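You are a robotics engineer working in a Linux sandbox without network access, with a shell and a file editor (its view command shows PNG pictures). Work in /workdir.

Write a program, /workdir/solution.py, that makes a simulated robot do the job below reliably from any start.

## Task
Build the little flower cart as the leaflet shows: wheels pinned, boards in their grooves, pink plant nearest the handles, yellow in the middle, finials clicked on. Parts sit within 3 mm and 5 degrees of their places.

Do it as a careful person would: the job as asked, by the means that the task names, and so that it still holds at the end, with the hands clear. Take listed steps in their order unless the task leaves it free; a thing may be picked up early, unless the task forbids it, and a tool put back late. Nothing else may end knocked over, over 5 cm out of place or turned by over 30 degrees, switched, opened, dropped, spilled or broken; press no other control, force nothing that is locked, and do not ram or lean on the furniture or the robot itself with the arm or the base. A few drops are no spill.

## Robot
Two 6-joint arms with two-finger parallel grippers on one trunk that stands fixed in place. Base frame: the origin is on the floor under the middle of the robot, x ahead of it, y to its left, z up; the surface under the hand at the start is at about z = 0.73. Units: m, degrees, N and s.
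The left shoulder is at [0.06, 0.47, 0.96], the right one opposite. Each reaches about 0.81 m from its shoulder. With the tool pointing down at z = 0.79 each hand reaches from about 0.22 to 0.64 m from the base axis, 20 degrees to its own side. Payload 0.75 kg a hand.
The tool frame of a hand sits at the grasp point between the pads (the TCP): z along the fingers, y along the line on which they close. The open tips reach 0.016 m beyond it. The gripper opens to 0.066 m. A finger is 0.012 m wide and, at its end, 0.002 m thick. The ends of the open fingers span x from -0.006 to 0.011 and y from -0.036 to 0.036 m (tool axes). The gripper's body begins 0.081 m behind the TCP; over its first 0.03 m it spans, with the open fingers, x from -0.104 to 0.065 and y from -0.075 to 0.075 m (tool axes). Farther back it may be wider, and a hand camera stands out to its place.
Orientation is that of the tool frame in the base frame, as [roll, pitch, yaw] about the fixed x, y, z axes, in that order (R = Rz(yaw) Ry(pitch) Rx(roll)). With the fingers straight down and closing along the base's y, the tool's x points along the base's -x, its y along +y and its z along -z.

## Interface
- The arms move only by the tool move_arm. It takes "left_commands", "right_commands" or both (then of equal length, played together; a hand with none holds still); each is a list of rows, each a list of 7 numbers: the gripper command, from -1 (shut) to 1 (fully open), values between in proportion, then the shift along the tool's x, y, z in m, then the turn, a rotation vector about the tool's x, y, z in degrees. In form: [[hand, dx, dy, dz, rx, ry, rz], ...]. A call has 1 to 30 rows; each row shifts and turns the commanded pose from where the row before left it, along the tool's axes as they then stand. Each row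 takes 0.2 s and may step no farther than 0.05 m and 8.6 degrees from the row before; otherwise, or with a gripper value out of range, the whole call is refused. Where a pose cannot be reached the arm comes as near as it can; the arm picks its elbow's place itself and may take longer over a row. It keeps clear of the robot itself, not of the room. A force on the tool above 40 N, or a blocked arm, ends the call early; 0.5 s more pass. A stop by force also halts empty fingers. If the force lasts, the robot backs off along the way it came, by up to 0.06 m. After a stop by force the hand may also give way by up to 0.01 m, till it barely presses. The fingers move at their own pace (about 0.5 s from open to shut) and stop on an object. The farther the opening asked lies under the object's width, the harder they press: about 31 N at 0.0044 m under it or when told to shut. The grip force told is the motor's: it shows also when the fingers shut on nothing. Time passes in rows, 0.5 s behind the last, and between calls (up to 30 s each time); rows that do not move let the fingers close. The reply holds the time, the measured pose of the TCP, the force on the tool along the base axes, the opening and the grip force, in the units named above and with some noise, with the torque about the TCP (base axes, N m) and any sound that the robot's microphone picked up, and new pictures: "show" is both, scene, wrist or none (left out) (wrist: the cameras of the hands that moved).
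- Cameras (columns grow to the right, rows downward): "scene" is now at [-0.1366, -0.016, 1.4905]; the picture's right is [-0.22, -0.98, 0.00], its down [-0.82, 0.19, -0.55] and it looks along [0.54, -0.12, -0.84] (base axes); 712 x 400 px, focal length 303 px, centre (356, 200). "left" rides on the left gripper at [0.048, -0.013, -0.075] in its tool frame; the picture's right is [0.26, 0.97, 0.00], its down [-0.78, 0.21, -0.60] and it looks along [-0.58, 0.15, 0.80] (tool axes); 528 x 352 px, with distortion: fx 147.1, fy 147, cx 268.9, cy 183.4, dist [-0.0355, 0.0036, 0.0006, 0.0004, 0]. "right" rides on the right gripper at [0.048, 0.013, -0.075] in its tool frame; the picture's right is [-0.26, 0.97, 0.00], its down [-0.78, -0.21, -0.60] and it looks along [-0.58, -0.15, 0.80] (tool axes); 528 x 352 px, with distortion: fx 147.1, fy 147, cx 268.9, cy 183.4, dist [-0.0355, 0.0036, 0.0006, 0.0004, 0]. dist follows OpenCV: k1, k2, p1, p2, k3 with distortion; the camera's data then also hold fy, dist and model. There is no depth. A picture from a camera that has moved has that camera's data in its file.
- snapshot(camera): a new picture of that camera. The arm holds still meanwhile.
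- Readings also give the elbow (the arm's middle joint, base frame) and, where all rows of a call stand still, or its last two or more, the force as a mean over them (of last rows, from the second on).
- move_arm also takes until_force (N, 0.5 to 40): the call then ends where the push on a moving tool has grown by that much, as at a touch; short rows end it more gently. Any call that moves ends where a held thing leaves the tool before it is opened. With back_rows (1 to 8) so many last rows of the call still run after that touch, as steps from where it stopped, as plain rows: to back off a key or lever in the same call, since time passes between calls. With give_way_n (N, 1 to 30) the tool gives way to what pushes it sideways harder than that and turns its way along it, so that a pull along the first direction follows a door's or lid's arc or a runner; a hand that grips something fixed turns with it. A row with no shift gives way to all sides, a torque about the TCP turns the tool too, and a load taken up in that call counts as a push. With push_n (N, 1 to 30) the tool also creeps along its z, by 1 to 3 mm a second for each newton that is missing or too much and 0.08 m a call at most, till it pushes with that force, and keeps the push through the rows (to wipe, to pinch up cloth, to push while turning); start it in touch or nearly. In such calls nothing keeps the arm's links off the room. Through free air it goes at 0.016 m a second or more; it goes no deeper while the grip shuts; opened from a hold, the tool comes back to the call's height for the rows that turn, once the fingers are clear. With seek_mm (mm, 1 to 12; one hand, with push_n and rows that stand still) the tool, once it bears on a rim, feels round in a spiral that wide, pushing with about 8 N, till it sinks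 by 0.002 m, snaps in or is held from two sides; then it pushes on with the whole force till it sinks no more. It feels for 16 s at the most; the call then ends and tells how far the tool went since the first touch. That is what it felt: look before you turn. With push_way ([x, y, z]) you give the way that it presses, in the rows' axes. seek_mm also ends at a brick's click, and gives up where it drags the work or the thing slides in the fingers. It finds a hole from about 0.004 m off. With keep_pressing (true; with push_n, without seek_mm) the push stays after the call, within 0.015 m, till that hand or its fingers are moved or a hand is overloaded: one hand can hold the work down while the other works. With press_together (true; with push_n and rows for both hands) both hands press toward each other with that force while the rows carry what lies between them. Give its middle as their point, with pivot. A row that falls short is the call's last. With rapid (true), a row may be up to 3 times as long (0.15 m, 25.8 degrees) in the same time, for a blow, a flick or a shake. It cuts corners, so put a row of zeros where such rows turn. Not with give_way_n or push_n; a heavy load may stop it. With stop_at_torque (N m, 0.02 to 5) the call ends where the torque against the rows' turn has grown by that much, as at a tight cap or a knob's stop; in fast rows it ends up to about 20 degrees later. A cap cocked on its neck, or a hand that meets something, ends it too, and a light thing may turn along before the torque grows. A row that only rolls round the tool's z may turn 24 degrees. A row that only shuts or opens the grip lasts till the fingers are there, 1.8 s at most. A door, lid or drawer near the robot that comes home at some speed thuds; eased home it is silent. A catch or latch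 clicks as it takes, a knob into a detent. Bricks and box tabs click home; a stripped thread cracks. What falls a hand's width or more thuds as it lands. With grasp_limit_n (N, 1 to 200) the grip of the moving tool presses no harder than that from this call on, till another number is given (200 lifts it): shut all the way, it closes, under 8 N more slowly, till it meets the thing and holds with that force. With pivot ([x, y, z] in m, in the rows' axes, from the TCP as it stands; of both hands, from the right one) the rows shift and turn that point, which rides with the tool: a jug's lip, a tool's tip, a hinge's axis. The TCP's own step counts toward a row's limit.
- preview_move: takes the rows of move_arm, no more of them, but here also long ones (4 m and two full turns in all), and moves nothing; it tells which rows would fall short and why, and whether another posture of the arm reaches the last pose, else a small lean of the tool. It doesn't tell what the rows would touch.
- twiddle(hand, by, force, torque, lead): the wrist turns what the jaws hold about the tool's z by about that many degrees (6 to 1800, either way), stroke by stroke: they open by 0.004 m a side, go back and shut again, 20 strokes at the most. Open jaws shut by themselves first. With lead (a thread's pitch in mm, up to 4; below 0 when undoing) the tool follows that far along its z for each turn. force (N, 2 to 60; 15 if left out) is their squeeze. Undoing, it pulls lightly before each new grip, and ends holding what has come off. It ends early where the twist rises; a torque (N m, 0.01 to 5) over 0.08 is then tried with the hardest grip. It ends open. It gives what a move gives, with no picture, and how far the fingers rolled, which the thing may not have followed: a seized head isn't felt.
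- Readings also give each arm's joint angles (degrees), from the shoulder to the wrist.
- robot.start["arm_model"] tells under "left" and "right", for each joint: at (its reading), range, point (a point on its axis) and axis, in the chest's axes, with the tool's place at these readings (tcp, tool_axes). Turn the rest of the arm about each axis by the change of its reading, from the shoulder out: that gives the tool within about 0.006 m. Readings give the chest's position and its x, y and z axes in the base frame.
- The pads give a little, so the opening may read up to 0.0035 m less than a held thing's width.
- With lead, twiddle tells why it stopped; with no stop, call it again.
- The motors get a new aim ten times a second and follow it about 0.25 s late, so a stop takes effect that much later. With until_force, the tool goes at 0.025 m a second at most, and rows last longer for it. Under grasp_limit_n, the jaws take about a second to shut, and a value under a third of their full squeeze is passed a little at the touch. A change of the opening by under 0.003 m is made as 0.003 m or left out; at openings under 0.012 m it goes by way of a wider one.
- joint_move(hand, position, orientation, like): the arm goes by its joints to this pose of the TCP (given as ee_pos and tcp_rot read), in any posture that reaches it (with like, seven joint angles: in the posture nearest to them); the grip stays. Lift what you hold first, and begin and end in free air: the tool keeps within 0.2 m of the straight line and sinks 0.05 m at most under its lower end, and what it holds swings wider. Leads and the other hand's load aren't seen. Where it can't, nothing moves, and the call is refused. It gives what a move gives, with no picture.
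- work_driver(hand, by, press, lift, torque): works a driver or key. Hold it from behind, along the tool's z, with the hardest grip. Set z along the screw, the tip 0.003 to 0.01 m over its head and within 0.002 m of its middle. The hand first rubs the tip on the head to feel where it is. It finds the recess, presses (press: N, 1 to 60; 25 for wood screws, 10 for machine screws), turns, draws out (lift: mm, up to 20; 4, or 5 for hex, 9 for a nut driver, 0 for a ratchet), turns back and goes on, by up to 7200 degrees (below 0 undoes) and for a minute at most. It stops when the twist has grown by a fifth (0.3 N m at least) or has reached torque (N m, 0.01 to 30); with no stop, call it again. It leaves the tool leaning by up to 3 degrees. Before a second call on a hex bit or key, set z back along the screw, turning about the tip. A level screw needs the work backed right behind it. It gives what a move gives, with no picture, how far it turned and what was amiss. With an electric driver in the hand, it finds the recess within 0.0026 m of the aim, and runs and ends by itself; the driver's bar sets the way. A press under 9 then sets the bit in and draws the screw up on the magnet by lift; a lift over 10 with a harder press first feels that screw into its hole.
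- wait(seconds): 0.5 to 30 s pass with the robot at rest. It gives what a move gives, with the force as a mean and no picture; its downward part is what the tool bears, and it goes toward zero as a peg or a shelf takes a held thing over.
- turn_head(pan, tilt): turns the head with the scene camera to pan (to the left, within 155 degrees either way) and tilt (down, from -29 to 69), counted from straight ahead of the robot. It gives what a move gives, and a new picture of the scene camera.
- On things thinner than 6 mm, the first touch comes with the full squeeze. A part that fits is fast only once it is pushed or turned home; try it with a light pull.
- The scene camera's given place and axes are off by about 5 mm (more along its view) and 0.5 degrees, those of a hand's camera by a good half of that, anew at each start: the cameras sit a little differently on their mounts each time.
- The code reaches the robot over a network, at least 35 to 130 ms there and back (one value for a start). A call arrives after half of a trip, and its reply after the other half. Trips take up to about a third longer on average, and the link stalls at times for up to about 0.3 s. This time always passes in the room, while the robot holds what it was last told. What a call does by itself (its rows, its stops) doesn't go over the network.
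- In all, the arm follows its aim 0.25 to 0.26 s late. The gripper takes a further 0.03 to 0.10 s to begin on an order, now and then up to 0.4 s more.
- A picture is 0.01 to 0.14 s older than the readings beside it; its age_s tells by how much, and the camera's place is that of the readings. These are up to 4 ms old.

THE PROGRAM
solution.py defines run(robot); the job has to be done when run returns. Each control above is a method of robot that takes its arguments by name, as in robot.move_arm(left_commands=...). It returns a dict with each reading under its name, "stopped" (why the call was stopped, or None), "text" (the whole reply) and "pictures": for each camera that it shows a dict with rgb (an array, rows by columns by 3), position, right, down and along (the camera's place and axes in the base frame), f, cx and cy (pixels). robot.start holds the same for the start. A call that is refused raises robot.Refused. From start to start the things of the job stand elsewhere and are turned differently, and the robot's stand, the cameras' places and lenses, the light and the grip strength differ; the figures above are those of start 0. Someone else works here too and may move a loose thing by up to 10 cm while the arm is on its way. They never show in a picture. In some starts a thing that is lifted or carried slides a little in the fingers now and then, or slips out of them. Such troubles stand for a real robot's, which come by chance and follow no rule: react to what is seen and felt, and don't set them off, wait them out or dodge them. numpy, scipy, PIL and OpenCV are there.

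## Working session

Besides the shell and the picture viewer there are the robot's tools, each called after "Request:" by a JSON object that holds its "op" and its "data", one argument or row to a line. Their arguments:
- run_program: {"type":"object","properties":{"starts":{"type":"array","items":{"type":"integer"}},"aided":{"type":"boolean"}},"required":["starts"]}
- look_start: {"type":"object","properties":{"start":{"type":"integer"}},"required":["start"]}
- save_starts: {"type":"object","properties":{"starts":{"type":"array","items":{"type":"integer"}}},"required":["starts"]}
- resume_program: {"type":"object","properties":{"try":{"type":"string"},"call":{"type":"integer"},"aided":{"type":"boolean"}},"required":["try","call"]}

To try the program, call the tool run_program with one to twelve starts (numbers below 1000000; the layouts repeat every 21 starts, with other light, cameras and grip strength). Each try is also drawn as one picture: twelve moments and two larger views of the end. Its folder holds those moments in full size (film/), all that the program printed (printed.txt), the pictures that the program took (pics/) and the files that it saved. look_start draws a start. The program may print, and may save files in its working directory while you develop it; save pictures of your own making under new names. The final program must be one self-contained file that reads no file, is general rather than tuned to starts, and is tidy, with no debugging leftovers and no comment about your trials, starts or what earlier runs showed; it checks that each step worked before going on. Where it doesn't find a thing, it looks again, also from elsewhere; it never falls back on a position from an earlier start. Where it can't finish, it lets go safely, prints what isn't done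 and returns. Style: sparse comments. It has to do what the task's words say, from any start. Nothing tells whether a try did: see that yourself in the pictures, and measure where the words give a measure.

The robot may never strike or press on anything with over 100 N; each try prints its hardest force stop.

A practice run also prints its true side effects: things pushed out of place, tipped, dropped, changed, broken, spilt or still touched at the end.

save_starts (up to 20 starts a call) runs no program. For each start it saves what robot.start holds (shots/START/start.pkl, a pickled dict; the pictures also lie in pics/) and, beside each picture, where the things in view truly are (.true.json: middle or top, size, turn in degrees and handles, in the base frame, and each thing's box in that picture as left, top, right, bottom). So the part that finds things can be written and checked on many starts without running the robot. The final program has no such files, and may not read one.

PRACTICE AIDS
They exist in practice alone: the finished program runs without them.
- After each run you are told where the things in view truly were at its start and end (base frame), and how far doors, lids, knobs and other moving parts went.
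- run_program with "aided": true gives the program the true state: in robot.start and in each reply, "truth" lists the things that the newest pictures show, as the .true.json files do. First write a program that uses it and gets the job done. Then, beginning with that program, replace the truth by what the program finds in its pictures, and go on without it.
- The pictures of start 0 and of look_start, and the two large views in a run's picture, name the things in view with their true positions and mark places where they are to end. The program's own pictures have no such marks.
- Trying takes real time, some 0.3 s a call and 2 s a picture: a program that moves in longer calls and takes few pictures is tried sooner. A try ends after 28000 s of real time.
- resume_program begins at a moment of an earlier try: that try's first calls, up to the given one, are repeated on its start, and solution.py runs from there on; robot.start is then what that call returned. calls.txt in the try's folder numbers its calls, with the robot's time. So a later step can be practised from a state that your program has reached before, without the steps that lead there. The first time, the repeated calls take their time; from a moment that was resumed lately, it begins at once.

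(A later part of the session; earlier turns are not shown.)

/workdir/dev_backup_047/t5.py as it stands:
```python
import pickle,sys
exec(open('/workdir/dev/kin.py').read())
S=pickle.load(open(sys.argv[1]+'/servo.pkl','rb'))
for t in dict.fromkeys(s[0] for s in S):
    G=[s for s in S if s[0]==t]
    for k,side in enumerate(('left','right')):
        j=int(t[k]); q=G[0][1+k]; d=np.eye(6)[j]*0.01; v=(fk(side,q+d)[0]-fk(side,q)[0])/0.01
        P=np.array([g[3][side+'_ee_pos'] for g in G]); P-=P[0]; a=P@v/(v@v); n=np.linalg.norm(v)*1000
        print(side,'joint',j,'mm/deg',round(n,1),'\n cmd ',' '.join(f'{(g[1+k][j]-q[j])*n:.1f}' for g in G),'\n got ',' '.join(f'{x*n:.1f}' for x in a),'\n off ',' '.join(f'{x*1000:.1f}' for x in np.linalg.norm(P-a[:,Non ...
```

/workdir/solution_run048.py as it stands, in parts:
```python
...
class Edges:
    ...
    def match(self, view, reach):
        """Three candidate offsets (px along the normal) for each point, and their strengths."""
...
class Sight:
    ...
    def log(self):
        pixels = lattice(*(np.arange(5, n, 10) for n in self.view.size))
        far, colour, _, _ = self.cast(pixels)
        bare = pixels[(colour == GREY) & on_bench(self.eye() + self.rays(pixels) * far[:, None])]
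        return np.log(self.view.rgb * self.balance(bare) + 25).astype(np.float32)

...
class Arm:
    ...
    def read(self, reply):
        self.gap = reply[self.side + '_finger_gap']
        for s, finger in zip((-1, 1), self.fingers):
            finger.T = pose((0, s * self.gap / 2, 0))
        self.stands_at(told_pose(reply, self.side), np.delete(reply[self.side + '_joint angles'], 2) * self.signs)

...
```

```bash
cd /workdir && cat dev/25_edges.py dev/ov.py dev/off.py | cut -c1-260
```

```text
# ---------------------------------------------------------------- model edges against picture edges

def shade(colour, normal):
    return np.log(COLOURS[colour] * (0.63 + 0.37 * normal[..., 2:]) + 25)


class Edges:
    """The visible edge points of some of the bodies, with the step in colour expected across each."""

    def __init__(self, view, cam, bodies, wanted):
        eye, lines = cam[:3, 3], []
        for k, (shape, T) in enumerate(bodies[i] for i in wanted):
            far = max(np.linalg.norm(put(T, shape.centre) - eye), 0.08)
            step = 2.0 ** (round(2 * np.log2(3 * far / view.f[0])) / 2)
            local, tangent = shape.outline(put(inv(T), eye), step)
            lines.append((np.full(len(local), k), local, *put(inv(cam) @ T, [local, local + tangent * step / 100])))
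        owner, local, p, beside = map(np.concatenate, zip(*lines))
        uv = view.project(p)
        run = (view.project(beside) - uv) * 100
        keep = view.shows(p) & (np.linalg.norm(run, axis=1) > 0.3)
        owner, local, uv, run, far = owner[keep], local[keep], uv[keep], run[keep], np.linalg.norm(p[keep], axis=1)
        normal, body = unit(run) @ [[0, 1], [-1, 0]], np.take(wanted, owner)

        def look(k, side):
            at = np.r_[uv[k] - side * normal[k], uv[k] + side * normal[k]]
            return zip(*(np.split(x, 2) for x in cast(bodies, eye, view.rays(at) @ cam[:3, :3].T)))

        (ta, ca, na, wa), (tb, cb, nb, wb) = look(slice(None), 0.06)
        slack = 0.001 + far * 0.012
        on = ((wa == body) & (abs(ta - far) < slack)) | ((wb == body) & (abs(tb - far) < slack))
        marked = (ca != cb) | ((abs(ta - tb) > 0.004) | ((na * nb).sum(1) < 0.75)) & (ca != BRASS)
        k = np.flatnonzero(on & marked & (np.minimum(ta, tb) > far - slack) & ((ca != BLACK) | (cb != BLACK)))
        (_, ca2, na2, _), (_, cb2, nb2, _) = look(k, 1.7)
        ca, cb, na, nb = ca[k], cb[k], na[k], nb[k]
        clean = (ca == ca2) & (cb == cb2) & ((na * na2).sum(1) > 0.45) & ((nb * nb2).sum(1) > 0.45)
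        change = shade(cb, np.where(clean[:, None], nb2, nb)) - shade(ca, np.where(clean[:, None], na2, na))
        light = change.mean(1, keepdims=True)
        hue, unknown = change - light, (ca * cb == UNKNOWN) & (np.maximum(ca, cb) != BLACK)
        tint = np.linalg.norm(hue, axis=1)
        self.either = np.where(unknown, tint < 0.25, (tint < 0.12) & (abs(light[:, 0]) < 0.2))
        self.shiny = ((ca == BRASS) | (cb == BRASS)) & (np.maximum(ca, cb) != BLACK)
        self.way = unit(np.where(self.either[:, None], 1, hue + 0.3 * light * ~(unknown | self.shiny)[:, None]))
        self.expected = np.maximum((change * self.way).sum(1), 0.2)
        self.weight = np.minimum(np.linalg.norm(run[k], axis=1) / 3, 1) * np.where(clean, 1, 0.3) / (1 + self.either)
        self.owner, self.local, self.uv, self.normal = owner[k], local[k], uv[k], normal[k]
        self.seen = np.bincount(self.owner, self.weight, len(wanted))
        self.trust = self.weight / (1 + self.seen[self.owner] / 150)

    def match(self, view, reach):
        """Three candidate offsets (px along the normal) for each point, and their strengths."""
        steps, n = np.arange(-2 * reach - 1, 2 * reach + 2) / 2, self.normal[:, None]
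        at = self.uv[:, None] + n * steps[:, None]
        s = ((view.sample(view.log, at + n) - view.sample(view.log, at - n)) * self.way[:, None]).sum(-1)
        s = np.where(self.either[:, None], abs(s), s)
        s = s / (abs(s) + 0.35 * self.expected[:, None])
        peak = np.where((s[:, 1:-1] >= s[:, :-2]) & (s[:, 1:-1] > s[:, 2:]), s[:, 1:-1], 0)
        best = np.argsort(-peak, 1)[:, :3]
        strength, where = np.take_along_axis(peak, best, 1), steps[1:-1][best]
        fine = where[..., None] + np.arange(-5, 6) / 2
        at = self.uv[:, None, None] + n[:, None] * fine[..., None]
        raw = view.sample(view.linear, at)
        if self.shiny.any():
            raw[self.shiny] = np.einsum('nijk,nk->nij', view.sample(view.log, at[self.shiny]), self.way[self.shiny])[..., None]
        slope = ((raw[:, :, 4:] - raw[:, :, :-4]) * (raw[:, :, 8:9] - raw[:, :, 2:3])).sum(-1)
        j = slope[..., 1:-1].argmax(-1)[..., None]
        a, b, c = (np.take_along_axis(slope, j + i, -1)[..., 0] for i in range(3))
        sub = np.clip(0.5 * (a - c) / np.minimum(a - 2 * b + c, -1e-12), -1, 1)
        return where + (j[..., 0] - 2 + sub) / 2, np.where(strength > 0.3, strength, 0)


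class Fit:
    """Nudges a camera and some bodies (six numbers each in y, prior covariance `spread`) till the edges agree.

    `riders` are the bodies that move with the camera. `match` is the share of the edges that was found.
    """

    def __init__(self, view, cam, bodies, wanted, spread, riders):
        self.view, self.cam, self.bodies, self.wanted, self.riders = view, cam, bodies, wanted, riders
        self.spread = self.after = spread
        self.firm, self.y = np.linalg.inv(spread), np.zeros(len(spread))
        self.match = self.score = self.vague = 0.0
        self.matches, self.good = np.zeros(len(wanted)), np.zeros(len(wanted), bool)
        self.trace()

    def placed(self, y):
        return nudged(self.cam, y[:6]), [nudged(self.bodies[i][1], d) for i, d in zip(self.wanted, y[6:].reshape(-1, 6))]

    def trace(self):
        cam, poses = self.placed(self.y)
        bodies = [(shape, poses[self.wanted.index(i)] if i in self.wanted else cam @ inv(self.cam) @ T if i in self.riders else T)
                  for i, (shape, T) in enumerate(self.bodies)]
        self.edges = Edges(self.view, cam, bodies, self.wanted)
        self.seen = self.edges.seen.sum()

    def pixels(self, y):
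        """Where the edge points fall for y, and how they move with it."""
        (cam, poses), e, n = self.placed(y), self.edges, len(self.edges.owner)
        T = np.array(poses)[e.owner]
        points = np.einsum('nij,nj->ni', T[:, :3, :3], e.local) + T[:, :3, 3]
        p = put(inv(cam), points)
        uv = self.view.project(p)
        D = np.stack([self.view.project(p + 1e-5 * axis) - uv for axis in cam[:3, :3]], -1) / 1e-5
        J = np.zeros((n, 2, len(poses) + 1, 6))
        J[:, :, 0] = -np.concatenate([D, cross((points - cam[:3, 3])[:, None], D)], -1)
        J[np.arange(n), :, e.owner + 1] = np.concatenate([D, cross((points - T[:, :3, 3])[:, None], D)], -1)
        return uv, J.reshape(n, 2, len(y))

    def refine(self, y, reach, scales):
        """Robust least squares on the picture's edges within reach (px); returns y and its score."""
        e = self.edges
        e.uv = self.pixels(y)[0]
        found, strength = e.match(self.view, reach)
        rows = np.arange(len(found))
        for scale in scales:
            uv, J = self.pixels(y)
            J = np.einsum('nij,ni->nj', J, e.normal)
            miss = found - ((uv - e.uv) * e.normal).sum(1)[:, None]
            like = strength ** 2 / (1 + (miss / scale) ** 2) ** 2
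            best = like.argmax(1)
            self.miss, self.like = miss[rows, best], like[rows, best]
            w = e.trust * self.like / max(scale, 0.6) ** 2
            self.after = np.linalg.inv(self.firm + (J.T * w) @ J)
            y = y + self.after @ (J.T @ (w * self.miss) - self.firm @ y)
        return y, (e.weight * self.like).sum() - 0.5 * y @ self.firm @ y

    def settle(self, y):
        if self.vague > 4:
            y = self.refine(y, 7, (4, 3))[0]
        return self.refine(self.refine(y, 4, (2.5, 1.5))[0], 2, (1, 0.8))

    def foreseen(self, trust=1.0):
        """The covariance that a good picture would leave."""
        J = np.einsum('nij,ni->nj', self.pixels(self.y)[1], self.edges.normal)
        return np.linalg.inv(self.firm + trust * (J.T * self.edges.trust) @ J)

    def guesses(self, root, weights, tries):
        """A few well separated values of y that suit the picture, by an annealed random search along the columns of root."""
        rng, e = np.random.default_rng(1), self.edges
        k = rng.choice(len(weights), min(np.count_nonzero(weights), 250), replace=False, p=weights / weights.sum())
        uv, J = self.pixels(self.y)
        across = np.einsum('nij,ni->nj', J[k], e.normal[k]) @ root / np.sqrt(len(k))
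        _, size, modes = np.linalg.svd(across, full_matrices=False)
        self.vague = max(self.vague, size[0])
        if size[0] < 1:
            return []
        size, root = size[size > 0.4], root @ modes[size > 0.4].T
        move = (J[k] @ root).reshape(-1, len(size))
        probe = (e.normal[k][:, :, None] * e.way[k][:, None]).reshape(-1, 6).astype(np.float32)
        blurs = [blur for blur in (4, 4, 3, 3, 2, 2, 1.5, 1.5, 1) if blur < max(size[0] * 0.7, 1.6)]
        count = 50 + int(tries * min(1, size[0] / 8) ** 1.5)
        z = rng.normal(size=(count, len(size))) * 1.5 * (size > min(blurs[0] / 2, size[0] / 3))
        for blur in blurs:
            at = uv[k] + (z @ move.T).reshape(len(z), -1, 2)
            s = sum(np.einsum('ijk,jk->ij', self.view.sample(g, at), probe[:, 3 * i:3 * i + 3])
                    for i, g in enumerate(self.view.slopes(blur)))
            s = np.where(e.either[k], abs(s), s)
            score = (s / (abs(s) + 0.35 * e.expected[k])).mean(1) - 0.002 * (z * z).sum(1)
            rest, kept = z[np.argsort(-score)[:300]], []
            while len(rest) and len(kept) < 6 * blur:
                kept.append(rest[0])
                rest = rest[np.linalg.norm((rest - rest[0]) * size, axis=1) > blur]
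            z = np.repeat(kept, 40, 0)
            jitter = rng.normal(size=z.shape) * np.minimum(0.6 * blur / size, 0.7) * (rng.random(z.shape) < size / blur)
            z += jitter * (np.arange(len(z)) % 40 > 0)[:, None]
        return [self.y + root @ z for z in kept[:4]]

    def choose(self, trials):
        self.y = max(trials, key=lambda trial: trial[1])[0]

    def polish(self):
        e = self.edges
        self.y, self.score = self.refine(self.y, 3, (1.2, 0.8, 0.6, 0.5))
        hit = (self.like > 0.04) & (abs(self.miss) < 0.8)
        hits, total = (np.bincount(e.owner, e.weight ** 2 * counted, len(e.seen)) for counted in (hit, 1))
        self.match, self.matches = hits.sum() / total.sum(), hits / (total + 1e-9)

    def run(self, tries=2500):
        if self.seen > 2:
            self.choose(map(self.settle, [self.y] + self.guesses(np.linalg.cholesky(self.spread), self.edges.trust, tries)))
            self.trace()
        if self.seen <= 2:
            return self
        self.polish()
        e = self.edges
        if self.vague > 3:
            for k in np.flatnonzero((self.matches < 0.75) & (e.seen > 12) & (len(e.seen) > 1)):
                own = slice(6 * k + 6, 6 * k + 12)
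                root = 1.3 * np.eye(len(self.y))[:, own] @ np.linalg.cholesky(np.linalg.inv(self.firm[own, own]))
                guesses = self.guesses(root, e.trust * (e.owner == k), tries)[:2]
                self.choose(self.refine(y, 3, (2, 1.2, 0.8)) for y in [self.y] + guesses)
            self.choose([self.refine(self.y, 2, (1, 0.8)), self.settle(self.y)])
            self.polish()
        self.good = (e.seen > 3) & (self.matches > min(0.38 + 0.02 * self.vague, 0.55))
        self.good &= e.seen[self.good].sum() > max(min(3 + 2 * self.vague, 30), 0.25 * self.seen)
        if self.good.any() and not self.good[e.owner].all():
            e.trust *= self.good[e.owner]
            self.y = self.refine(self.y, 2, (0.6, 0.5))[0]
        return self
"""ov.py RUN n1 n2 ... [crop=x0,y0,x1,y1] [scale=s] [raw=1] -> pics/a.png"""
import sys,glob,numpy as np
from PIL import Image, ImageDraw
o=dict(a.split('=') for a in sys.argv[2:] if '=' in a); d=glob.glob('/workdir/runs/%s*'%sys.argv[1])[0]; ims=[]
for n in [a for a in sys.argv[2:] if '=' not in a]:
    if 'raw' in o:
        f=glob.glob(d+'/pics/%03d_*.png'%int(n))[0]; im=Image.open(f).convert('RGB'); im=im.resize((im.width*2,im.height*2),Image.BICUBIC)
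        if 'scene' not in f: im=im.rotate(180)
    else: im=Image.open(d+'/o%04d.jpg'%int(n))
    if 'crop' in o: im=im.crop(tuple(map(int,o['crop'].split(','))))
    s=float(o.get('scale',1)); im=im.resize((int(im.width*s),int(im.height*s)),Image.BICUBIC); ImageDraw.Draw(im).text((4,4),n,fill=(255,255,0)); ims.append(im)
c=int(o.get('cols',2)); w,h=max(i.width for i in ims),max(i.height for i in ims); S=Image.new('RGB',(w*min(c,len(ims)),h*((len(ims)+c-1)//c)))
for k,i in enumerate(ims): S.paste(i,(k%c*w,k//c*h))
S.save('/workdir/pics/a.png')
"""offline dry run: perfect servo, perfect vision"""
exec(open('/workdir/dev/lib.py').read())
exec(open('/workdir/dev/wrap.py').read())
LAST=99; VERBOSE=0; SAVE_STATES=0; RESUME=HOOK=None; SAVE_CK=False; LOGF=sys.stdout
class Fake:
    Refused=Exception
    def __init__(s,n):
        s.start=pickle.load(open(f'/workdir/shots/{n}/start.pkl','rb')); s.r={k:v for k,v in s.start.items() if k!='pictures'}; s.r['stopped']=None; s.job=None; s.r['text']=''
    def set(s,side,T):
        a=[x for x in s.job.arms if x.side==side][0]; q=solve(a.shoulder,T)
        s.r[side+'_ee_pos']=T[:3,3]; s.r[side+'_tcp_rot']=Rotation.from_matrix(T[:3,:3]).as_euler('xyz',degrees=True); s.r[side+'_joint angles']=np.insert(q*a.signs,2,0)
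    def sync(s,job):
        s.job=job
        for a in job.arms: s.set(a.side,chain(a.shoulder,a.q)[2]); s.r[a.side+'_finger_gap']=a.gap; a.reply=s.r
    def out(s,dt): s.r['time']+=dt; return dict(s.r)
    def joint_move(s,hand,position,orientation,like):
        s.set(hand,pose(position,Rotation.from_euler('xyz',orientation,degrees=True).as_matrix())); return s.out(0.9)
    def move_arm(s,**k):
        for side in ('left','right'):
            rows=k.get(side+'_commands'); T=told_pose(s.r,side)
            if rows is None: continue
            for r in rows: T=T@pose(r[1:4],turn(np.array(r[4:])*DEG))
            s.set(side,T); g=(rows[-1][0]+1)*0.033
            s.r[side+'_finger_gap']=g if g>0 else s.width; n=len(rows)
        return s.out(0.7+0.2*n)
    def wait(s,seconds): return s.out(seconds)
    def turn_head(s,**k): return s.out(1)
    def snapshot(s,camera): return {'pictures':s.start['pictures']}
def dry():
    before(Job,'tug',lambda s,p,g,*a: note('TUG',p.name,mm((g-p.T)[:2,3])))
    Servo.lag=lambda s,q,w: np.zeros(6); Servo.learn=lambda *a: None
    def fit(s,*things,doubting=()):
        f=s.trace(*things); found=[t for t,n in zip(things,f.edges.seen) if n>5]
        if found: s.world.correct(f.J,f.noise,f.y,f.foreseen())
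        s.found+=found; return found
    Sight.fit=fit; Sight.presence=lambda s,t: 0.6
    def find(s,part,sight,near=None): part.inspected=True; return True
    Eyes.find=find; Eyes.glance=lambda s: None; Eyes.overview=lambda s: s.park_both()
    def click(s): s.clicked=True
    f=Job.click_finials
    def cf(s):
        try: f(s)
        except Trouble as e:
            if 'clicked' not in str(e): raise
        click(s)
    cf.__name__='click_finials'; Job.click_finials=cf
    before(Job,'grip',lambda s,m: setattr(SPY.robot,'width',m.grasp.width))
    global flush
    def flush():
        s=CUR['sight']; CUR['sight']=None
        if s is not None and VERBOSE: print('  @%d %s:'%(s.n,s.camera.name),' '.join(s.lines))
def checkpoint(run,step):
    global SPY
    SPY=Spy(Fake(0)); job=unpack(pickle.load(open(glob.glob(f'/workdir/runs/{run}*/ck{step:02d}.pkl')[0],'rb'))[2]); upgrade(job); SPY.robot.sync(job); return job
import re,ast
def layout(s):
    L=[]
    for f in glob.glob(f'/workdir/shots/{s}/pics/*.true.json')+glob.glob(f'/workdir/shots/{s}/*.true.json'):
        d=json.load(open(f)); L+=d if isinstance(d,list) else d.get('things',[])
    if s<10:
        for x in pickle.load(open(f'/workdir/runs/011_start{s}/log.pkl','rb')):
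            for r in x:
                if isinstance(r,dict) and r.get('truth'): L+=r['truth']
    U=[]
    for t in L:
        if 'centre' in t and not any(u['name']==t['name'] and np.linalg.norm(np.subtract(u['centre'],t['centre']))<0.02 for u in U): U.append(t)
    return U
def from_truth(s):
    global SPY
    SPY=Spy(Fake(s)); job=Job(SPY); SPY.robot.sync(job); L=layout(s); get=lambda n:[t for t in L if t['name']==n]
    flat=lambda t:pose((*t['centre'][:2],TABLE),rz(t['yaw'])); sg=sigmas((1,1,0.1),(0.05,0.05,0.3)); miss=[]
    job.canopy.set(None,flat(get('striped canopy')[0]),sg); job.cart.set(None,flat(get('cart chassis')[0])@pose((0.02,0,0)),sg)
    for p,c in zip(job.parts[2:5],PLANTS): p.set(None,flat(get(c+' potted plant')[0]),sg)
    F=get('ball finial')
    for p,t in zip(job.parts[5:7],F+[dict(centre=[0.6,0.5-0.1*i,0.739],yaw=50) for i in range(2)]): p.set(None,pose(t['centre'],rz(t['yaw']+180)@ry(81)),sg)
    W=get('wheel rack'); B=get('board rack'); wh=get('cart wheel'); po=get('canopy pole'); sb=get('side board'); tb=get('tail board')
    if W: T=flat(W[0])
    elif len(wh)==2: T=pose((*np.mean([t['centre'][:2] for t in wh],0),TABLE),rz(wh[0]['yaw']))@pose((0.045,0,0))
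    elif len(po)==2: T=pose((*np.mean([t['centre'][:2] for t in po],0),TABLE),rz(po[0]['yaw']))@pose((-0.065,0,0))
    else: T=pose((0.58,-0.27,TABLE),rz(-88)); miss.append('W')
    job.racks[0].set(None,T,sg)
    if B: T=flat(B[0])
    elif tb: T=flat(tb[0])@pose((0,-0.05,0))
    elif len(sb)==2: T=pose((*np.mean([t['centre'][:2] for t in sb],0),TABLE),rz(sb[0]['yaw']))@pose((0,0.025,0))
    else: T=pose((0.47,0.31,TABLE),rz(-88)); miss.append('B')
    job.racks[1].set(None,T,sg)
    lying=[t for t in get('linch pin') if t['centre'][2]<0.745]; pins=[p for p in job.parts if p.name=='linch pin']
    for p,t in zip(pins,lying): p.set(None,pose(t['centre'],rz(t['yaw'])@ry(90))@pose((0,0,0.0015)),sg)
    for p in job.parts+job.racks: p.inspected=True
    job.surveyed=True; job.world.strangers=[Shape([box(UNKNOWN,(527,600),np.array((-480,-424))+100*(s==5),(730,800))])]
    for a in job.arms:
        a.stands_at(pose(a.shoulder*(1,1.17,1)+(0.24,0,0.09),ry(180)))
        job.world.reset(a.k_offsets,np.eye(6)*(0.15*DEG)**2); job.world.reset(a.camera.k,np.diag(sigmas(0.4,0.15)**2))
    SPY.robot.sync(job); job.info='W %s lying %d finials %d %s'%(show(job.racks[0].T),len(lying),len(F),miss); return job
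def picture(run,n):
    """the picture behind overlay number n"""
    d=(glob.glob(f'/workdir/runs/{run}')+glob.glob(f'/workdir/runs/{run}*'))[0]
    os_=sorted(int(f[-8:-4]) for f in glob.glob(d+'/o*.jpg')); ps=sorted(glob.glob(d+'/pics/*.png'),key=lambda f:int(os.path.basename(f).split('_')[0]))
    calls=[l.split() for l in open(d+'/calls.txt')]; snaps=[int(c[0]) for c in calls if c[-1]=='snapshot']
    k=len(snaps)-snaps.index(n); return load(ps[-k])
def sight_at(job,run,n,gap=None):
    v=picture(run,n); name=v.path.split('_')[-1][:-4]
    if name=='scene': s=Sight(job.world,job.head,v)
    else:
        a=job.arms[name=='right']; a.stands_at(v.told@inv(a.mount))
        if gap is not None:
            a.gap=gap
            for sg,f in zip((-1,1),a.fingers): f.T=pose((0,sg*gap/2,0))
        s=Sight(job.world,a.camera,v)
    s.lines=[]; s.Es=[]; s.n=n; return s

def look_at(job,run,n,*parts,gap=0.066):
    s=sight_at(job,run,n,gap); job.sight=lambda arm=None: s; SPY.n=n; CUR['sight']=s
    if s.camera is not job.head: job.look(s.camera.parent,*parts)
    return s
```

```bash
cd /workdir && python dev/ov.py 049_start125 72 76 80 562 cols=2 scale=0.9; grep -E "^  @(72|76|80|67) " runs/049_start125/log.txt | rev | cut -c1-160 | rev
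```

```text
bash: rev: command not found
bash: rev: command not found
```

View /workdir/pics/a.png

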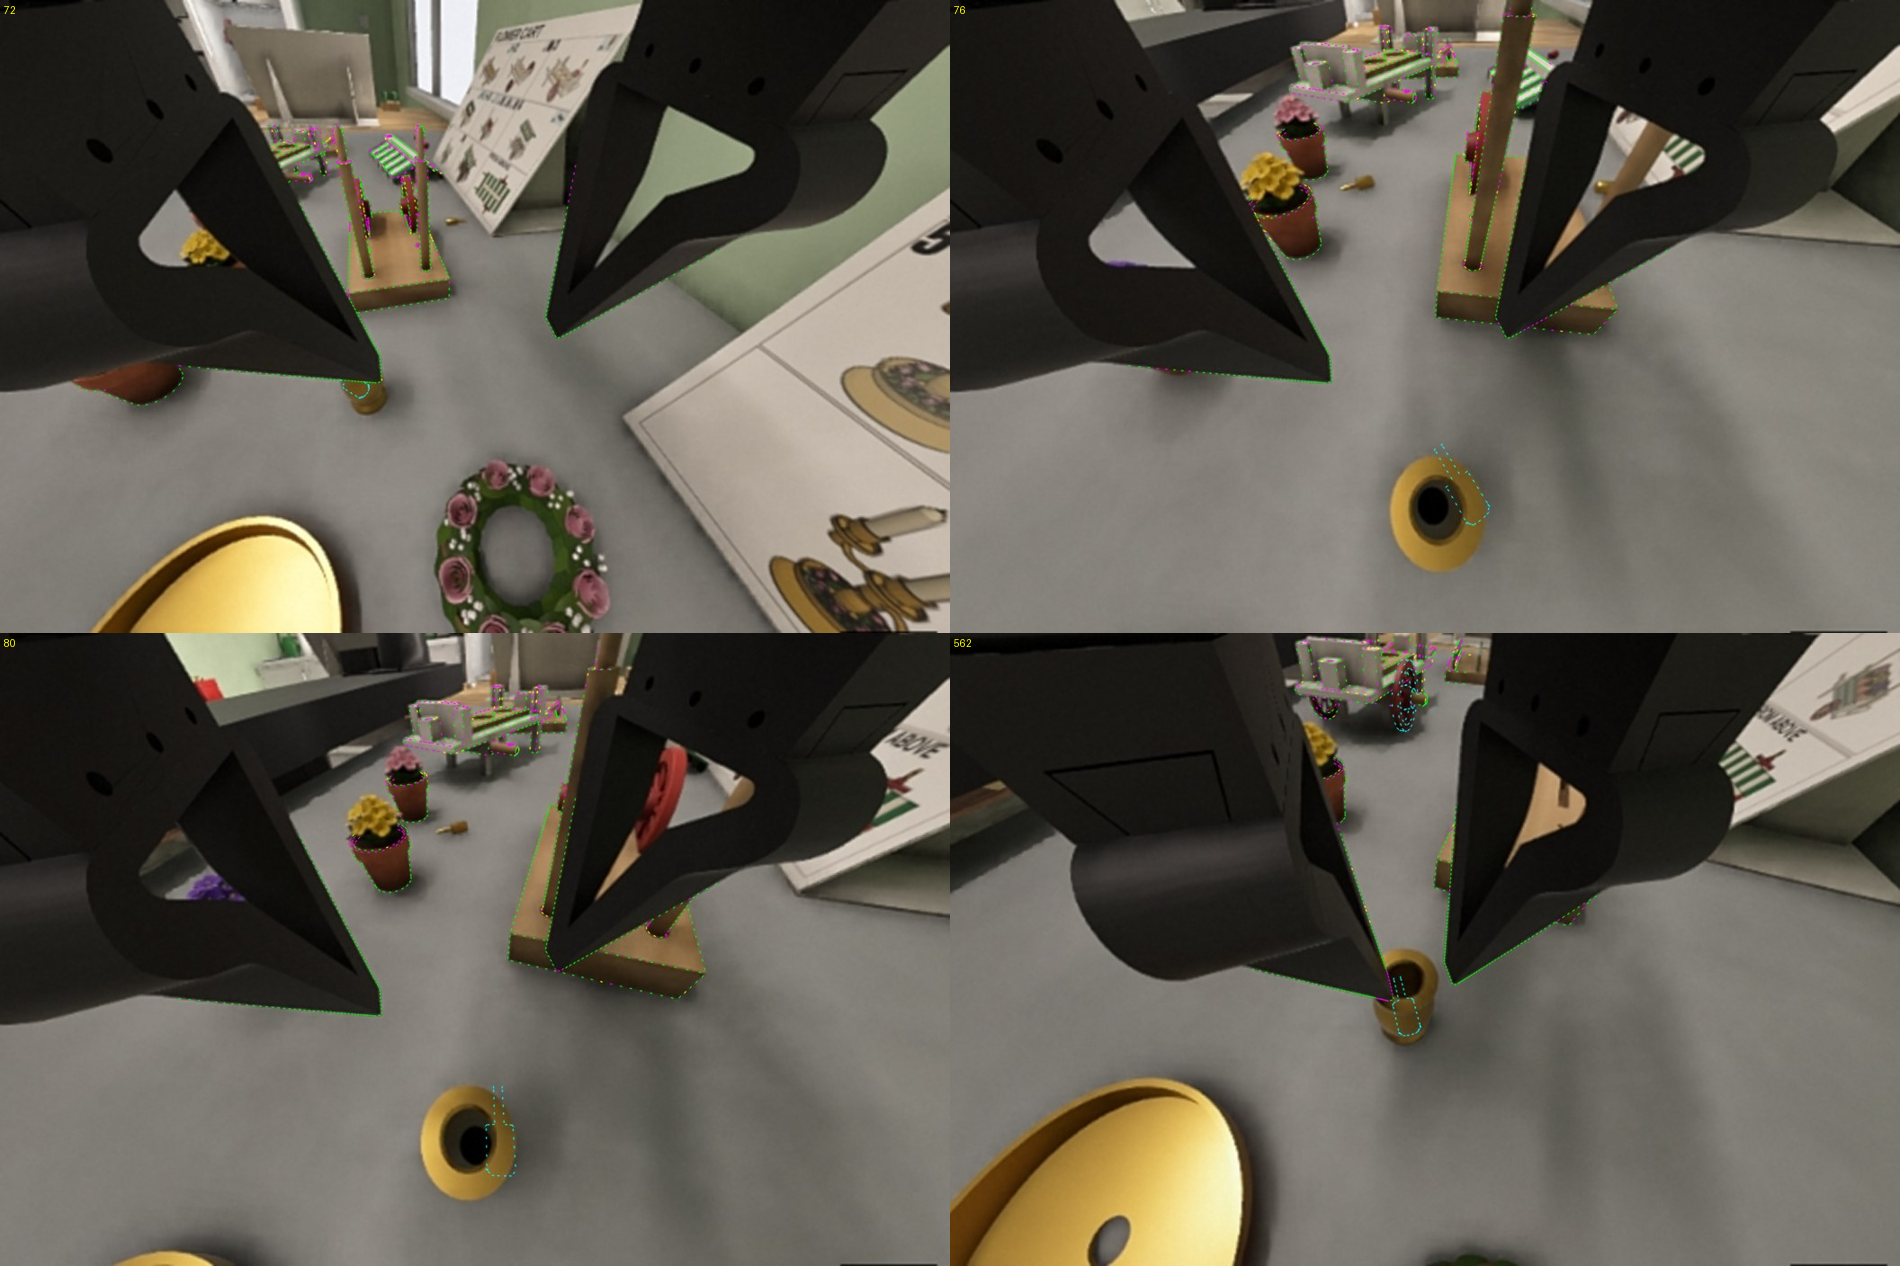

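```bash
cd /workdir && cat dev/pintest.py dev/pinset.py dev/small3.py | cut -c1-240; diff <(sed -n '/    def find(self, part, sight, near=None)/,/def find_anew/p' dev_backup_044/60_eyes.py) <(sed -n '/    def find(self, part, sight, near=None)/,/def find_anew/p' dev/60_eyes.py); ls -d runs/04[4-6]*; ls -t /tmp/*.py /tmp/*.pkl 2>/dev/null | head -20
```

```text
exec(open('/workdir/dev/off.py').read())
import io; LOGF=io.StringIO()
def flush(): CUR['sight']=None
SPY=Spy(Fake(0))
def cases():
    for run,n,gap,data,U in pickle.load(open('/tmp/pins_a.pkl','rb'))+pickle.load(open('/tmp/pins_b.pkl','rb')):
        job=unpack(data); upgrade(job); s=sight_at(job,run,n,gap); yield run,n,job,s,U
if not os.path.exists('/tmp/head.pkl'):
    acc=collections.defaultdict(lambda:np.zeros(36))
    for run,n,job,s,U in cases():
        pin=[p for p in job.parts if p.name=='linch pin'][0]
        for t in U[:2]:
            if t['centre'][2]<0.745 and s.camera is not job.head:
                for i in range(36):
                    pin.set(None,pose(t['centre'],rz(i*10)@ry(90))@pose((0,0,0.001)),sigmas(1,1)); acc[run,tuple(t['centre'])][i]+=s.presence(pin)
    pickle.dump({k:v.argmax()*10 for k,v in acc.items()},open('/tmp/head.pkl','wb'))
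HEAD=pickle.load(open('/tmp/head.pkl','rb'))
if __name__=='__main__' and 'lib' not in sys.argv:
  rows=collections.defaultdict(list)
  for run,n,job,s,U in cases():
    pin=[p for p in job.parts if p.name=='linch pin'][0]
    for t in U[:2]:
        lying=t['centre'][2]<0.745
        def put_it(yaw):
            if lying: pin.set(None,pose(t['centre'],rz(yaw)@ry(90))@pose((0,0,0.001)),sigmas((3,3,0.1),(0.05,0.05,5)))
            else:
                c=put(inv(job.racks[0].pose()),np.array(t['centre'])); pin.set(job.racks[0],pose((0.015,0.03*np.sign(c[1]),0.027)),sigmas(1,1.5))
        key=(run,tuple(t['centre']))
        if lying and key not in HEAD: continue
        put_it(HEAD.get(key,0)); f=s.trace(pin)
        if f.seen<(4 if s.camera is job.head else 8): continue
        f.run(); pin.T=pin.T if not lying else f.placed(f.y)[1][0]
        rows[run[4:],'scene' if s.camera is job.head else 'hand','L' if lying else 'R'].append('%d:%.2f/%.0f%s(%.2f)'%(n,f.match,f.seen,'' if f.good[0] else '!',s.presence(pin)))
  for k,v in rows.items(): print(*k,' '.join(v[:9] if k[1]=='hand' else v[:2]))
exec(open('/workdir/dev/off.py').read())
import io; LOGF=io.StringIO()
def flush(): CUR['sight']=None
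out=[]
for run in sys.argv[2:]:
    d=glob.glob(f'/workdir/runs/{run}')[0]; job=checkpoint(run+'/',4) if 0 else None
    SPY=Spy(Fake(0)); n0,_,data=pickle.load(open(d+'/ck04.pkl','rb')); job=unpack(data); upgrade(job); SPY.robot.sync(job)
    T=pickle.load(open(d+'/truth.pkl','rb')); U=[]
    for n,tr in T:
        for t in tr:
            if n<=n0+1 and t['name']=='linch pin' and not any(np.linalg.norm(np.subtract(t['centre'],u['centre']))<0.01 for u in U): U.append(t)
    pins=[p for p in job.parts if p.name=='linch pin']; racked=[(p.parent,p.T) for p in pins]
    for p in pins: p.lose()
    gap=0.066; count=0; events=[]
    for l in open(d+'/log.txt'):
        m=re.match(r' *([#@])(\d+) (\S+) (\S+)?',l)
        if m and int(m[2])>n0: events.append((int(m[2]),m[1]=='#',m[3],m[4],l))
    for n,k,a,b,l in sorted(events,key=lambda e:e[:2]):
        if k:
            if b=='TAKE': gap=0.022
            if b=='RECOVER': gap=0.066
            if b=='gap' or count>26: break
            continue
        s=look_at(job,run,n,gap=gap); count+=1; del job.sight
        out.append((run,n,gap,pack(job),U))
    print(run,count,[(t['centre'],t['yaw']) for t in U],flush=True)
pickle.dump(out,open(sys.argv[1],'wb'))
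__name__='x'
exec(open('/workdir/dev/small.py').read())
for n,c in ((1626,(0.51,0.145,0.742)),(1631,(0.51,0.145,0.742)),(1637,(0.51,0.145,0.742)),(2380,(0.322,0.24,0.742)),(2385,(0.322,0.24,0.742))):
    job,part,s=setup(('038_start7',n,15,'finial',np.array(c),0)); part.awry=True; s.lines=[]; job.find(part,s,np.array(c)); print(n,part.found() and show(part.T),' '.join(s.lines))
C=[c for c in cases(('finial',)) if not (c[0]=='038_start7' and c[1]>1610)]; res=[]
for i,case in list(enumerate(C)):
    try: job,part,s=setup(case)
    except Exception as e: continue
    t=time.time(); s.lines=[]; part.awry=True
    job.find(part,s,np.array(case[4])); r=judge(case,part); res.append(r)
    if r[0]!='ok' or r[1]>8: print(i,case[0],case[1],case[3],case[4],r[0],'%.0f'%r[1],part.inspected,' '.join(s.lines),'%.1fs'%(time.time()-t),flush=True)
print(len(res),collections.Counter(r[0] for r in res),'median',np.median([r[1] for r in res]))
2c2,5
<         """Searches a picture for a part on the table."""
---
>         """Searches a picture for a part on the table.
> 
>         A small one needs more evidence if it lies beside something like it, or if its edges fade in the shade.
>         """
4c7
<         close = sight.camera is not self.head
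---
>         close, small = sight.camera is not self.head, part.shape.radius < 0.03
7,10c10,14
<             fits = sight.fit(part)
<             hidden, alike = sight.around(part) if part.shape.radius < 0.03 else (0, 0)
<             if alike < 0.1 and (fits or not close) and sight.presence(part) + quality > (0.25 if close or not fits else 0.14):
<                 part.inspected = close and hidden < 0.2
---
>             fits = bool(sight.fit(part))
>             hidden, alike = sight.around(part) if small else (0, 0)
>             least = (0.25 if fits else 0.7 if small else np.inf) if close else (0.14 if fits else 0.25)
>             if alike < 0.35 and sight.presence(part) + quality > max(least, alike >= 0.1):
>                 part.inspected = close and fits and hidden < 0.2
runs/044_start100
runs/044_start101
runs/044_start102
runs/044_start103
runs/044_start104
runs/044_start105
runs/044_start106
runs/044_start107
runs/044_start108
runs/044_start109
runs/044_start110
runs/044_start99
runs/045_start105
runs/045_start108
runs/045_start109
runs/046_start109
/tmp/t5.py
/tmp/ed1.py
/tmp/st.py
/tmp/hook.py
/tmp/t6.py
/tmp/t4.py
/tmp/t3b.py
/tmp/t3.py
/tmp/t2.py
/tmp/t1.py
/tmp/z.py
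/tmp/e5.py
/tmp/e4.py
/tmp/e3.py
/tmp/e2.py
/tmp/e1.py
/tmp/mem.py
/tmp/tidy.py
/tmp/x.py
/tmp/e7.py
```

```bash
cd /workdir && python - <<'E'
import glob,re
for f in sorted(glob.glob('runs/04[5-9]*/log.txt')):
    L=open(f).read().split('\n')
    pics={int(m[1]):l for l in L if (m:=re.match(r'  @(\d+) (left|right)',l))}
    for l in L:
        m=re.match(r'#(\d+) \S+ find (linch pin|finial) \[(\S+) (\S+)',l)
        if m and int(m[1]) in pics:
            p=pics[int(m[1])]; last=re.findall(r'(!?)(?:linch|finial) (\d\.\d+)/(\d+)~\S+ ; \(\w+ (\S+)\)',p)
            if last and last[-1][0]: print(f.split('/')[1],m[1],m[2],m[3],m[4],last[-1])
E
```

```text
049_start125 72 linch pin 539.6 -414.8 ('!', '0.12', '15', '0.84')
049_start125 76 linch pin 562.4 -418.7 ('!', '0.23', '28', '0.70')
049_start125 80 linch pin 560.9 -420.2 ('!', '0.18', '30', '0.71')
049_start125 357 linch pin 592.0 -445.4 ('!', '0.11', '34', '0.74')
049_start125 361 linch pin 554.9 -421.5 ('!', '0.15', '30', '0.81')
049_start125 580 linch pin 567.6 -417.3 ('!', '0.21', '30', '0.75')
049_start125 584 linch pin 568.5 -433.1 ('!', '0.30', '21', '0.81')
049_start125 636 linch pin 608.1 -428.0 ('!', '0.18', '20', '0.66')
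049_start125 654 linch pin 616.3 -437.6 ('!', '0.06', '30', '0.90')
049_start125 666 linch pin 598.2 -431.4 ('!', '0.36', '19', '0.89')
049_start125 679 linch pin 594.4 -440.6 ('!', '0.35', '14', '0.85')
```

```bash
cd /workdir && for f in /tmp/t4.py /tmp/t5.py /tmp/t6.py /tmp/t3b.py /tmp/st.py dev/small.py; do echo "== $f"; cut -c1-300 $f; done; for r in runs/044_*; do echo $r; cat $r/printed.txt | cut -c1-150; done
```

```text
== /tmp/t4.py
exec(open('/workdir/dev/t50.py').read())
job=checkpoint('045_start108',15)
F=[p for p in job.parts if p.name=='finial']
for n in (1810,1818,1827,1835,1844,1848,1942,1976,1985,1998,2012,2020,2024):
    for p in F: p.lose(); p.awry=True
    s=look_at(job,'045_start108',n); CUR['sight']=None; part=F[0]; P=job.world.P.copy()
    for q,m,r in job.places(part,s)[:3]:
        job.world.P=P.copy(); job.choose(part,s,r[:6]); fits=s.fit(part); h,a=s.around(part); pr=s.presence(part)
        print(n,mm(part.middle()),'q %.2f pres %.2f fits %d hid %.2f alike %.2f'%(q,pr,bool(fits),h,a))
        part.lose()
== /tmp/t5.py
exec(open('/workdir/dev/off.py').read())
dry()
# anything held in any way can be put down
for name,step in (('side board',7),('pole',12),('canopy',14)):
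    job0=checkpoint('045_start109',step); kind=KINDS[name]; bad=[]; t=time.time()
    G=[g for g in range(len(kind.grasps)) if kind.balanced[g]]
    G=G[::max(1,len(G)//9)]+G[-1:]
    for g in G:
        job=checkpoint('045_start109',step); LOGF=open('/dev/null','w')
        part=[p for p in job.parts if p.name==name][0]; arm=job.arms[g%2]; job.park_both()
        arm.grasp=kind.grasps[g]; part.set(arm,inv(arm.grasp.held),sigmas(1,1),PAD); arm.load=part; SPY.robot.width=arm.grasp.width; arm.jaws(0)
        try:
            job.set_aside(part,job.reserved()); bad.append('%d%s'%(g,'' if part.found() else 'a'))
        except Trouble as e: bad.append('%d:%s'%(g,e))
    print(name,bad,'%.0f'%(time.time()-t),flush=True)
== /tmp/t6.py
exec(open('/workdir/dev/t50.py').read())
job=checkpoint('045_start109',14)
print(show(job.cart.pose()))
for f in sorted(glob.glob('/workdir/runs/044_start109/pics/*_[lr]*.png'),key=lambda f:int(os.path.basename(f).split('_')[0])):
    n=int(os.path.basename(f).split('_')[0])
    if 1295<n<1405:
        v=load(f); a=job.arms['right' in f]; a.stands_at(v.told@inv(a.mount)); q=a.posture()
        _,pl,T=chain(a.shoulder,q); pts=np.linspace(pl[2],pl[3],20)
        d=min(t.shape.distance(put(inv(t.pose()),pts)).min() for t in job.world.solids() if t.rides_on(job.cart))
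        print(n,a.side,np.round(q),show(T),'elbow',mm(pl[2]),'wrist',mm(pl[3]),'d %.0f'%(d*1000))
== /tmp/t3b.py
exec(open('/workdir/dev/t50.py').read())
job=checkpoint('045_start109',14)
c=job.canopy; c.lose(); c.awry=True
job.cart.loosen(ON_TABLE*3)
s=see(job,'044_start109',1367); job.glance(); flush()
for n in (1396,1402):
    c.lose()
    s=see(job,'044_start109',n)
    P=job.world.P.copy()
    for q,m,r in job.places(c,s):
        job.world.P=P.copy(); c.set(None,*r[0]); f=s.trace(c).run(1000); c.T=nudged(c.T,f.y[6:12])
        print(round(q,2),mm(m),'score %.1f match %.2f seen %.0f'%(f.score,f.match,f.seen),'presence %.2f'%s.presence(c))
== /tmp/st.py
import glob,re
for f in sorted(glob.glob('/workdir/runs/03[5-9]_*/log.txt')+glob.glob('/workdir/runs/04*/log.txt')):
    cur=None
    for l in open(f):
        m=re.search(r'TAKE (.*) (left|right) cost \S+ g(\d+)',l)
        if m: cur=dict(name=m[1],g=m[3],t=0,ev=[],held=False) if m[1] in('linch pin','finial') else None
        if cur is None: continue
        if ' gap ' in l: cur['held']=True
        if cur['held']:
            for m in re.finditer(r'\{(no|BOLD) (\S+)>(\S+)\} (!?)(linch|finial) \S+/(\d+)',l):
                if m[1]=='BOLD' or float(m[3])-float(m[2])>0.05+2/int(m[6]) and float(m[3])>0.55: cur['ev'].append('%s%d:%s>%s'%('B' if m[1]=='BOLD' else '',cur['t'],m[2],m[3]))
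        if 'touch' in l: cur['t']+=1
        if 'RELEASED' in l or 'RECOVER' in l:
            if cur['ev'] or cur['t']>4: print(f.split('/')[3],cur['name'][:6],'g'+cur['g'],'touches',cur['t'],'REL' if 'RELEASED' in l else 'REC',' '.join(cur['ev'])[:150])
            cur=None
== dev/small.py
exec(open('/workdir/dev/off.py').read()); import io
def cases(names=('finial','linch pin'),scene=False):
    out=[]
    for d in sorted(glob.glob('/workdir/runs/03[0-9]_start*')+glob.glob('/workdir/runs/029_start*')+glob.glob('/workdir/runs/04[0-9]_start*')):
        if '033' in d or not os.path.exists(d+'/truth.pkl') or not os.path.exists(d+'/ck00.pkl'): continue
        L=open(d+'/log.txt').read().split('\n'); TR=dict(pickle.load(open(d+'/truth.pkl','rb'))); step=0; last=None
        cam={int(m[1]):m[2] for l in L for m in [re.match(r'  @(\d+) (\w+):',l)] if m}
        for l in L:
            m=re.match(r'#(\d+) \S+ STEP (\d+)',l)
            if m: step=int(m[2])
            m=re.match(r'#(\d+) \S+ find (finial|linch pin) \[(\S+) (\S+) (\S+)',l)
            if m and m[2] in names and step>0 and (cam.get(int(m[1]))=='scene')==scene and int(m[1]) in cam:
                n=int(m[1]); p=np.array([float(m[3]),float(m[4])])/1000
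                c=[t for k in sorted(TR) if k<=n for t in TR[k] if m[2] in t['name'] and np.linalg.norm(np.array(t['centre'][:2])-p)<0.02]
                if c and c[-1]['centre'][2]<0.75 and (last is None or np.linalg.norm(last-p)>0.002): out.append((os.path.basename(d),n,step,m[2],c[-1]['centre'],c[-1]['yaw']))
                last=p
    return out
def setup(case):
    run,n,step,name,c,yaw=case
    global LOGF
    job=checkpoint(run,step); LOGF=io.StringIO()
    ps=[p for p in job.parts if p.name==name and not p.rides_on(job.cart) and not p.held()]
    part=min(ps,key=lambda p: np.linalg.norm(p.middle()-c) if p.found() else 0.05); part.lose()
    for a in job.arms:
        if a.load: a.load.lose(); a.load=None
        a.stands_at(pose(a.shoulder*(1,1.17,1)+(0.24,0,0.09),ry(180)))
    return job,part,look_at(job,run,n)
def judge(case,part):
    run,n,step,name,c,yaw=case
    if not part.found(): return 'none',99
    up=abs(part.T[2,2])>0.7; tup=c[2]>0.7405
    if up!=tup: return 'REST',90
    if up: return 'ok',0
    e=abs(wrap(heading(part.T[:3,2])-yaw-180)) if name=='finial' else abs(abs(wrap(heading(part.T[:3,2])-yaw))-90)
    return ('ok' if e<15 else 'YAW'),e
if __name__=='__main__':
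    C=cases(); k=int(sys.argv[1]); res=[]
    for i,case in list(enumerate(C))[k::2]:
        job,part,s=setup(case); t=time.time(); s.lines=[]
        job.find(part,s,np.array(case[4])); r=judge(case,part); res.append(r)
        if r[0]!='ok' or r[1]>8: print(i,case[0],case[1],case[3],case[4],r[0],'%.0f'%r[1],part.inspected,' '.join(s.lines),'%.1fs'%(time.time()-t),flush=True)
    print(len(res),collections.Counter(r[0] for r in res),'median',np.median([r[1] for r in res]))
runs/044_start100
The flower cart is built.
runs/044_start101
The flower cart is built.
runs/044_start102
Trouble with fitting a yellow plant: the canopy is not where it was
Trouble with fitting a finial: the finial is not where it was
The flower cart is built.
runs/044_start103
Trouble with bringing the chassis within reach: the purple plant is not where it was
The flower cart is built.
runs/044_start104
Trouble with fitting a linch pin: missed the linch pin
Trouble with fitting a canopy: left arm: stopped in row 5 (left hand): the held thing left the tool; the commanded pose is now the measured one
The flower cart is built.
runs/044_start105
Trouble with fitting a linch pin: the cart is not where it was
Trouble with fitting a linch pin: right arm: it found no way there; nothing moved
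Trouble with fitting a linch pin: no hand can get at the linch pin
Not done: fitting a linch pin, fitting a tail board, fitting a side board, fitting a side board, fitting a pink plant, fitting a yellow plant, fitting
runs/044_start106
Trouble with fitting a canopy: left arm: stopped in row 10 (left hand): the held thing left the tool; the commanded pose is now the measured one
The flower cart is built.
runs/044_start107
Trouble with fitting a purple plant: right arm: it found no way there; nothing moved
The flower cart is built.
runs/044_start108
Trouble with bringing the chassis within reach: right arm: stopped (right hand): the held thing left the tool; the commanded pose is now the measured 
Trouble with fitting a wheel: right arm: stopped in row 27 (right hand): the held thing left the tool; the commanded pose is now the measured one
Trouble with fitting a wheel: the wheel is not to be seen
Not done: fitting a wheel, fitting a linch pin, fitting a linch pin, fitting a tail board, fitting a side board, fitting a side board, fitting a pink 
runs/044_start109
Trouble with fitting a canopy: the cart is not where it was
Trouble with fitting a canopy: left arm: stopped in row 12 (left hand): the held thing left the tool; the commanded pose is now the measured one
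Trouble with fitting a canopy: left arm: it found no way there; nothing moved
Trouble with fitting a canopy: left arm: stopped (left hand): the arm was blocked (forearm on something outside); the commanded pose is now the measur
Trouble with fitting a canopy: the canopy is not where it was
Trouble with fitting a canopy: the canopy is not to be seen
Not done: fitting a canopy, fitting a finial, fitting a finial, clicking the finials on, the last check
runs/044_start110
The flower cart is built.
runs/044_start99
The flower cart is built.
```

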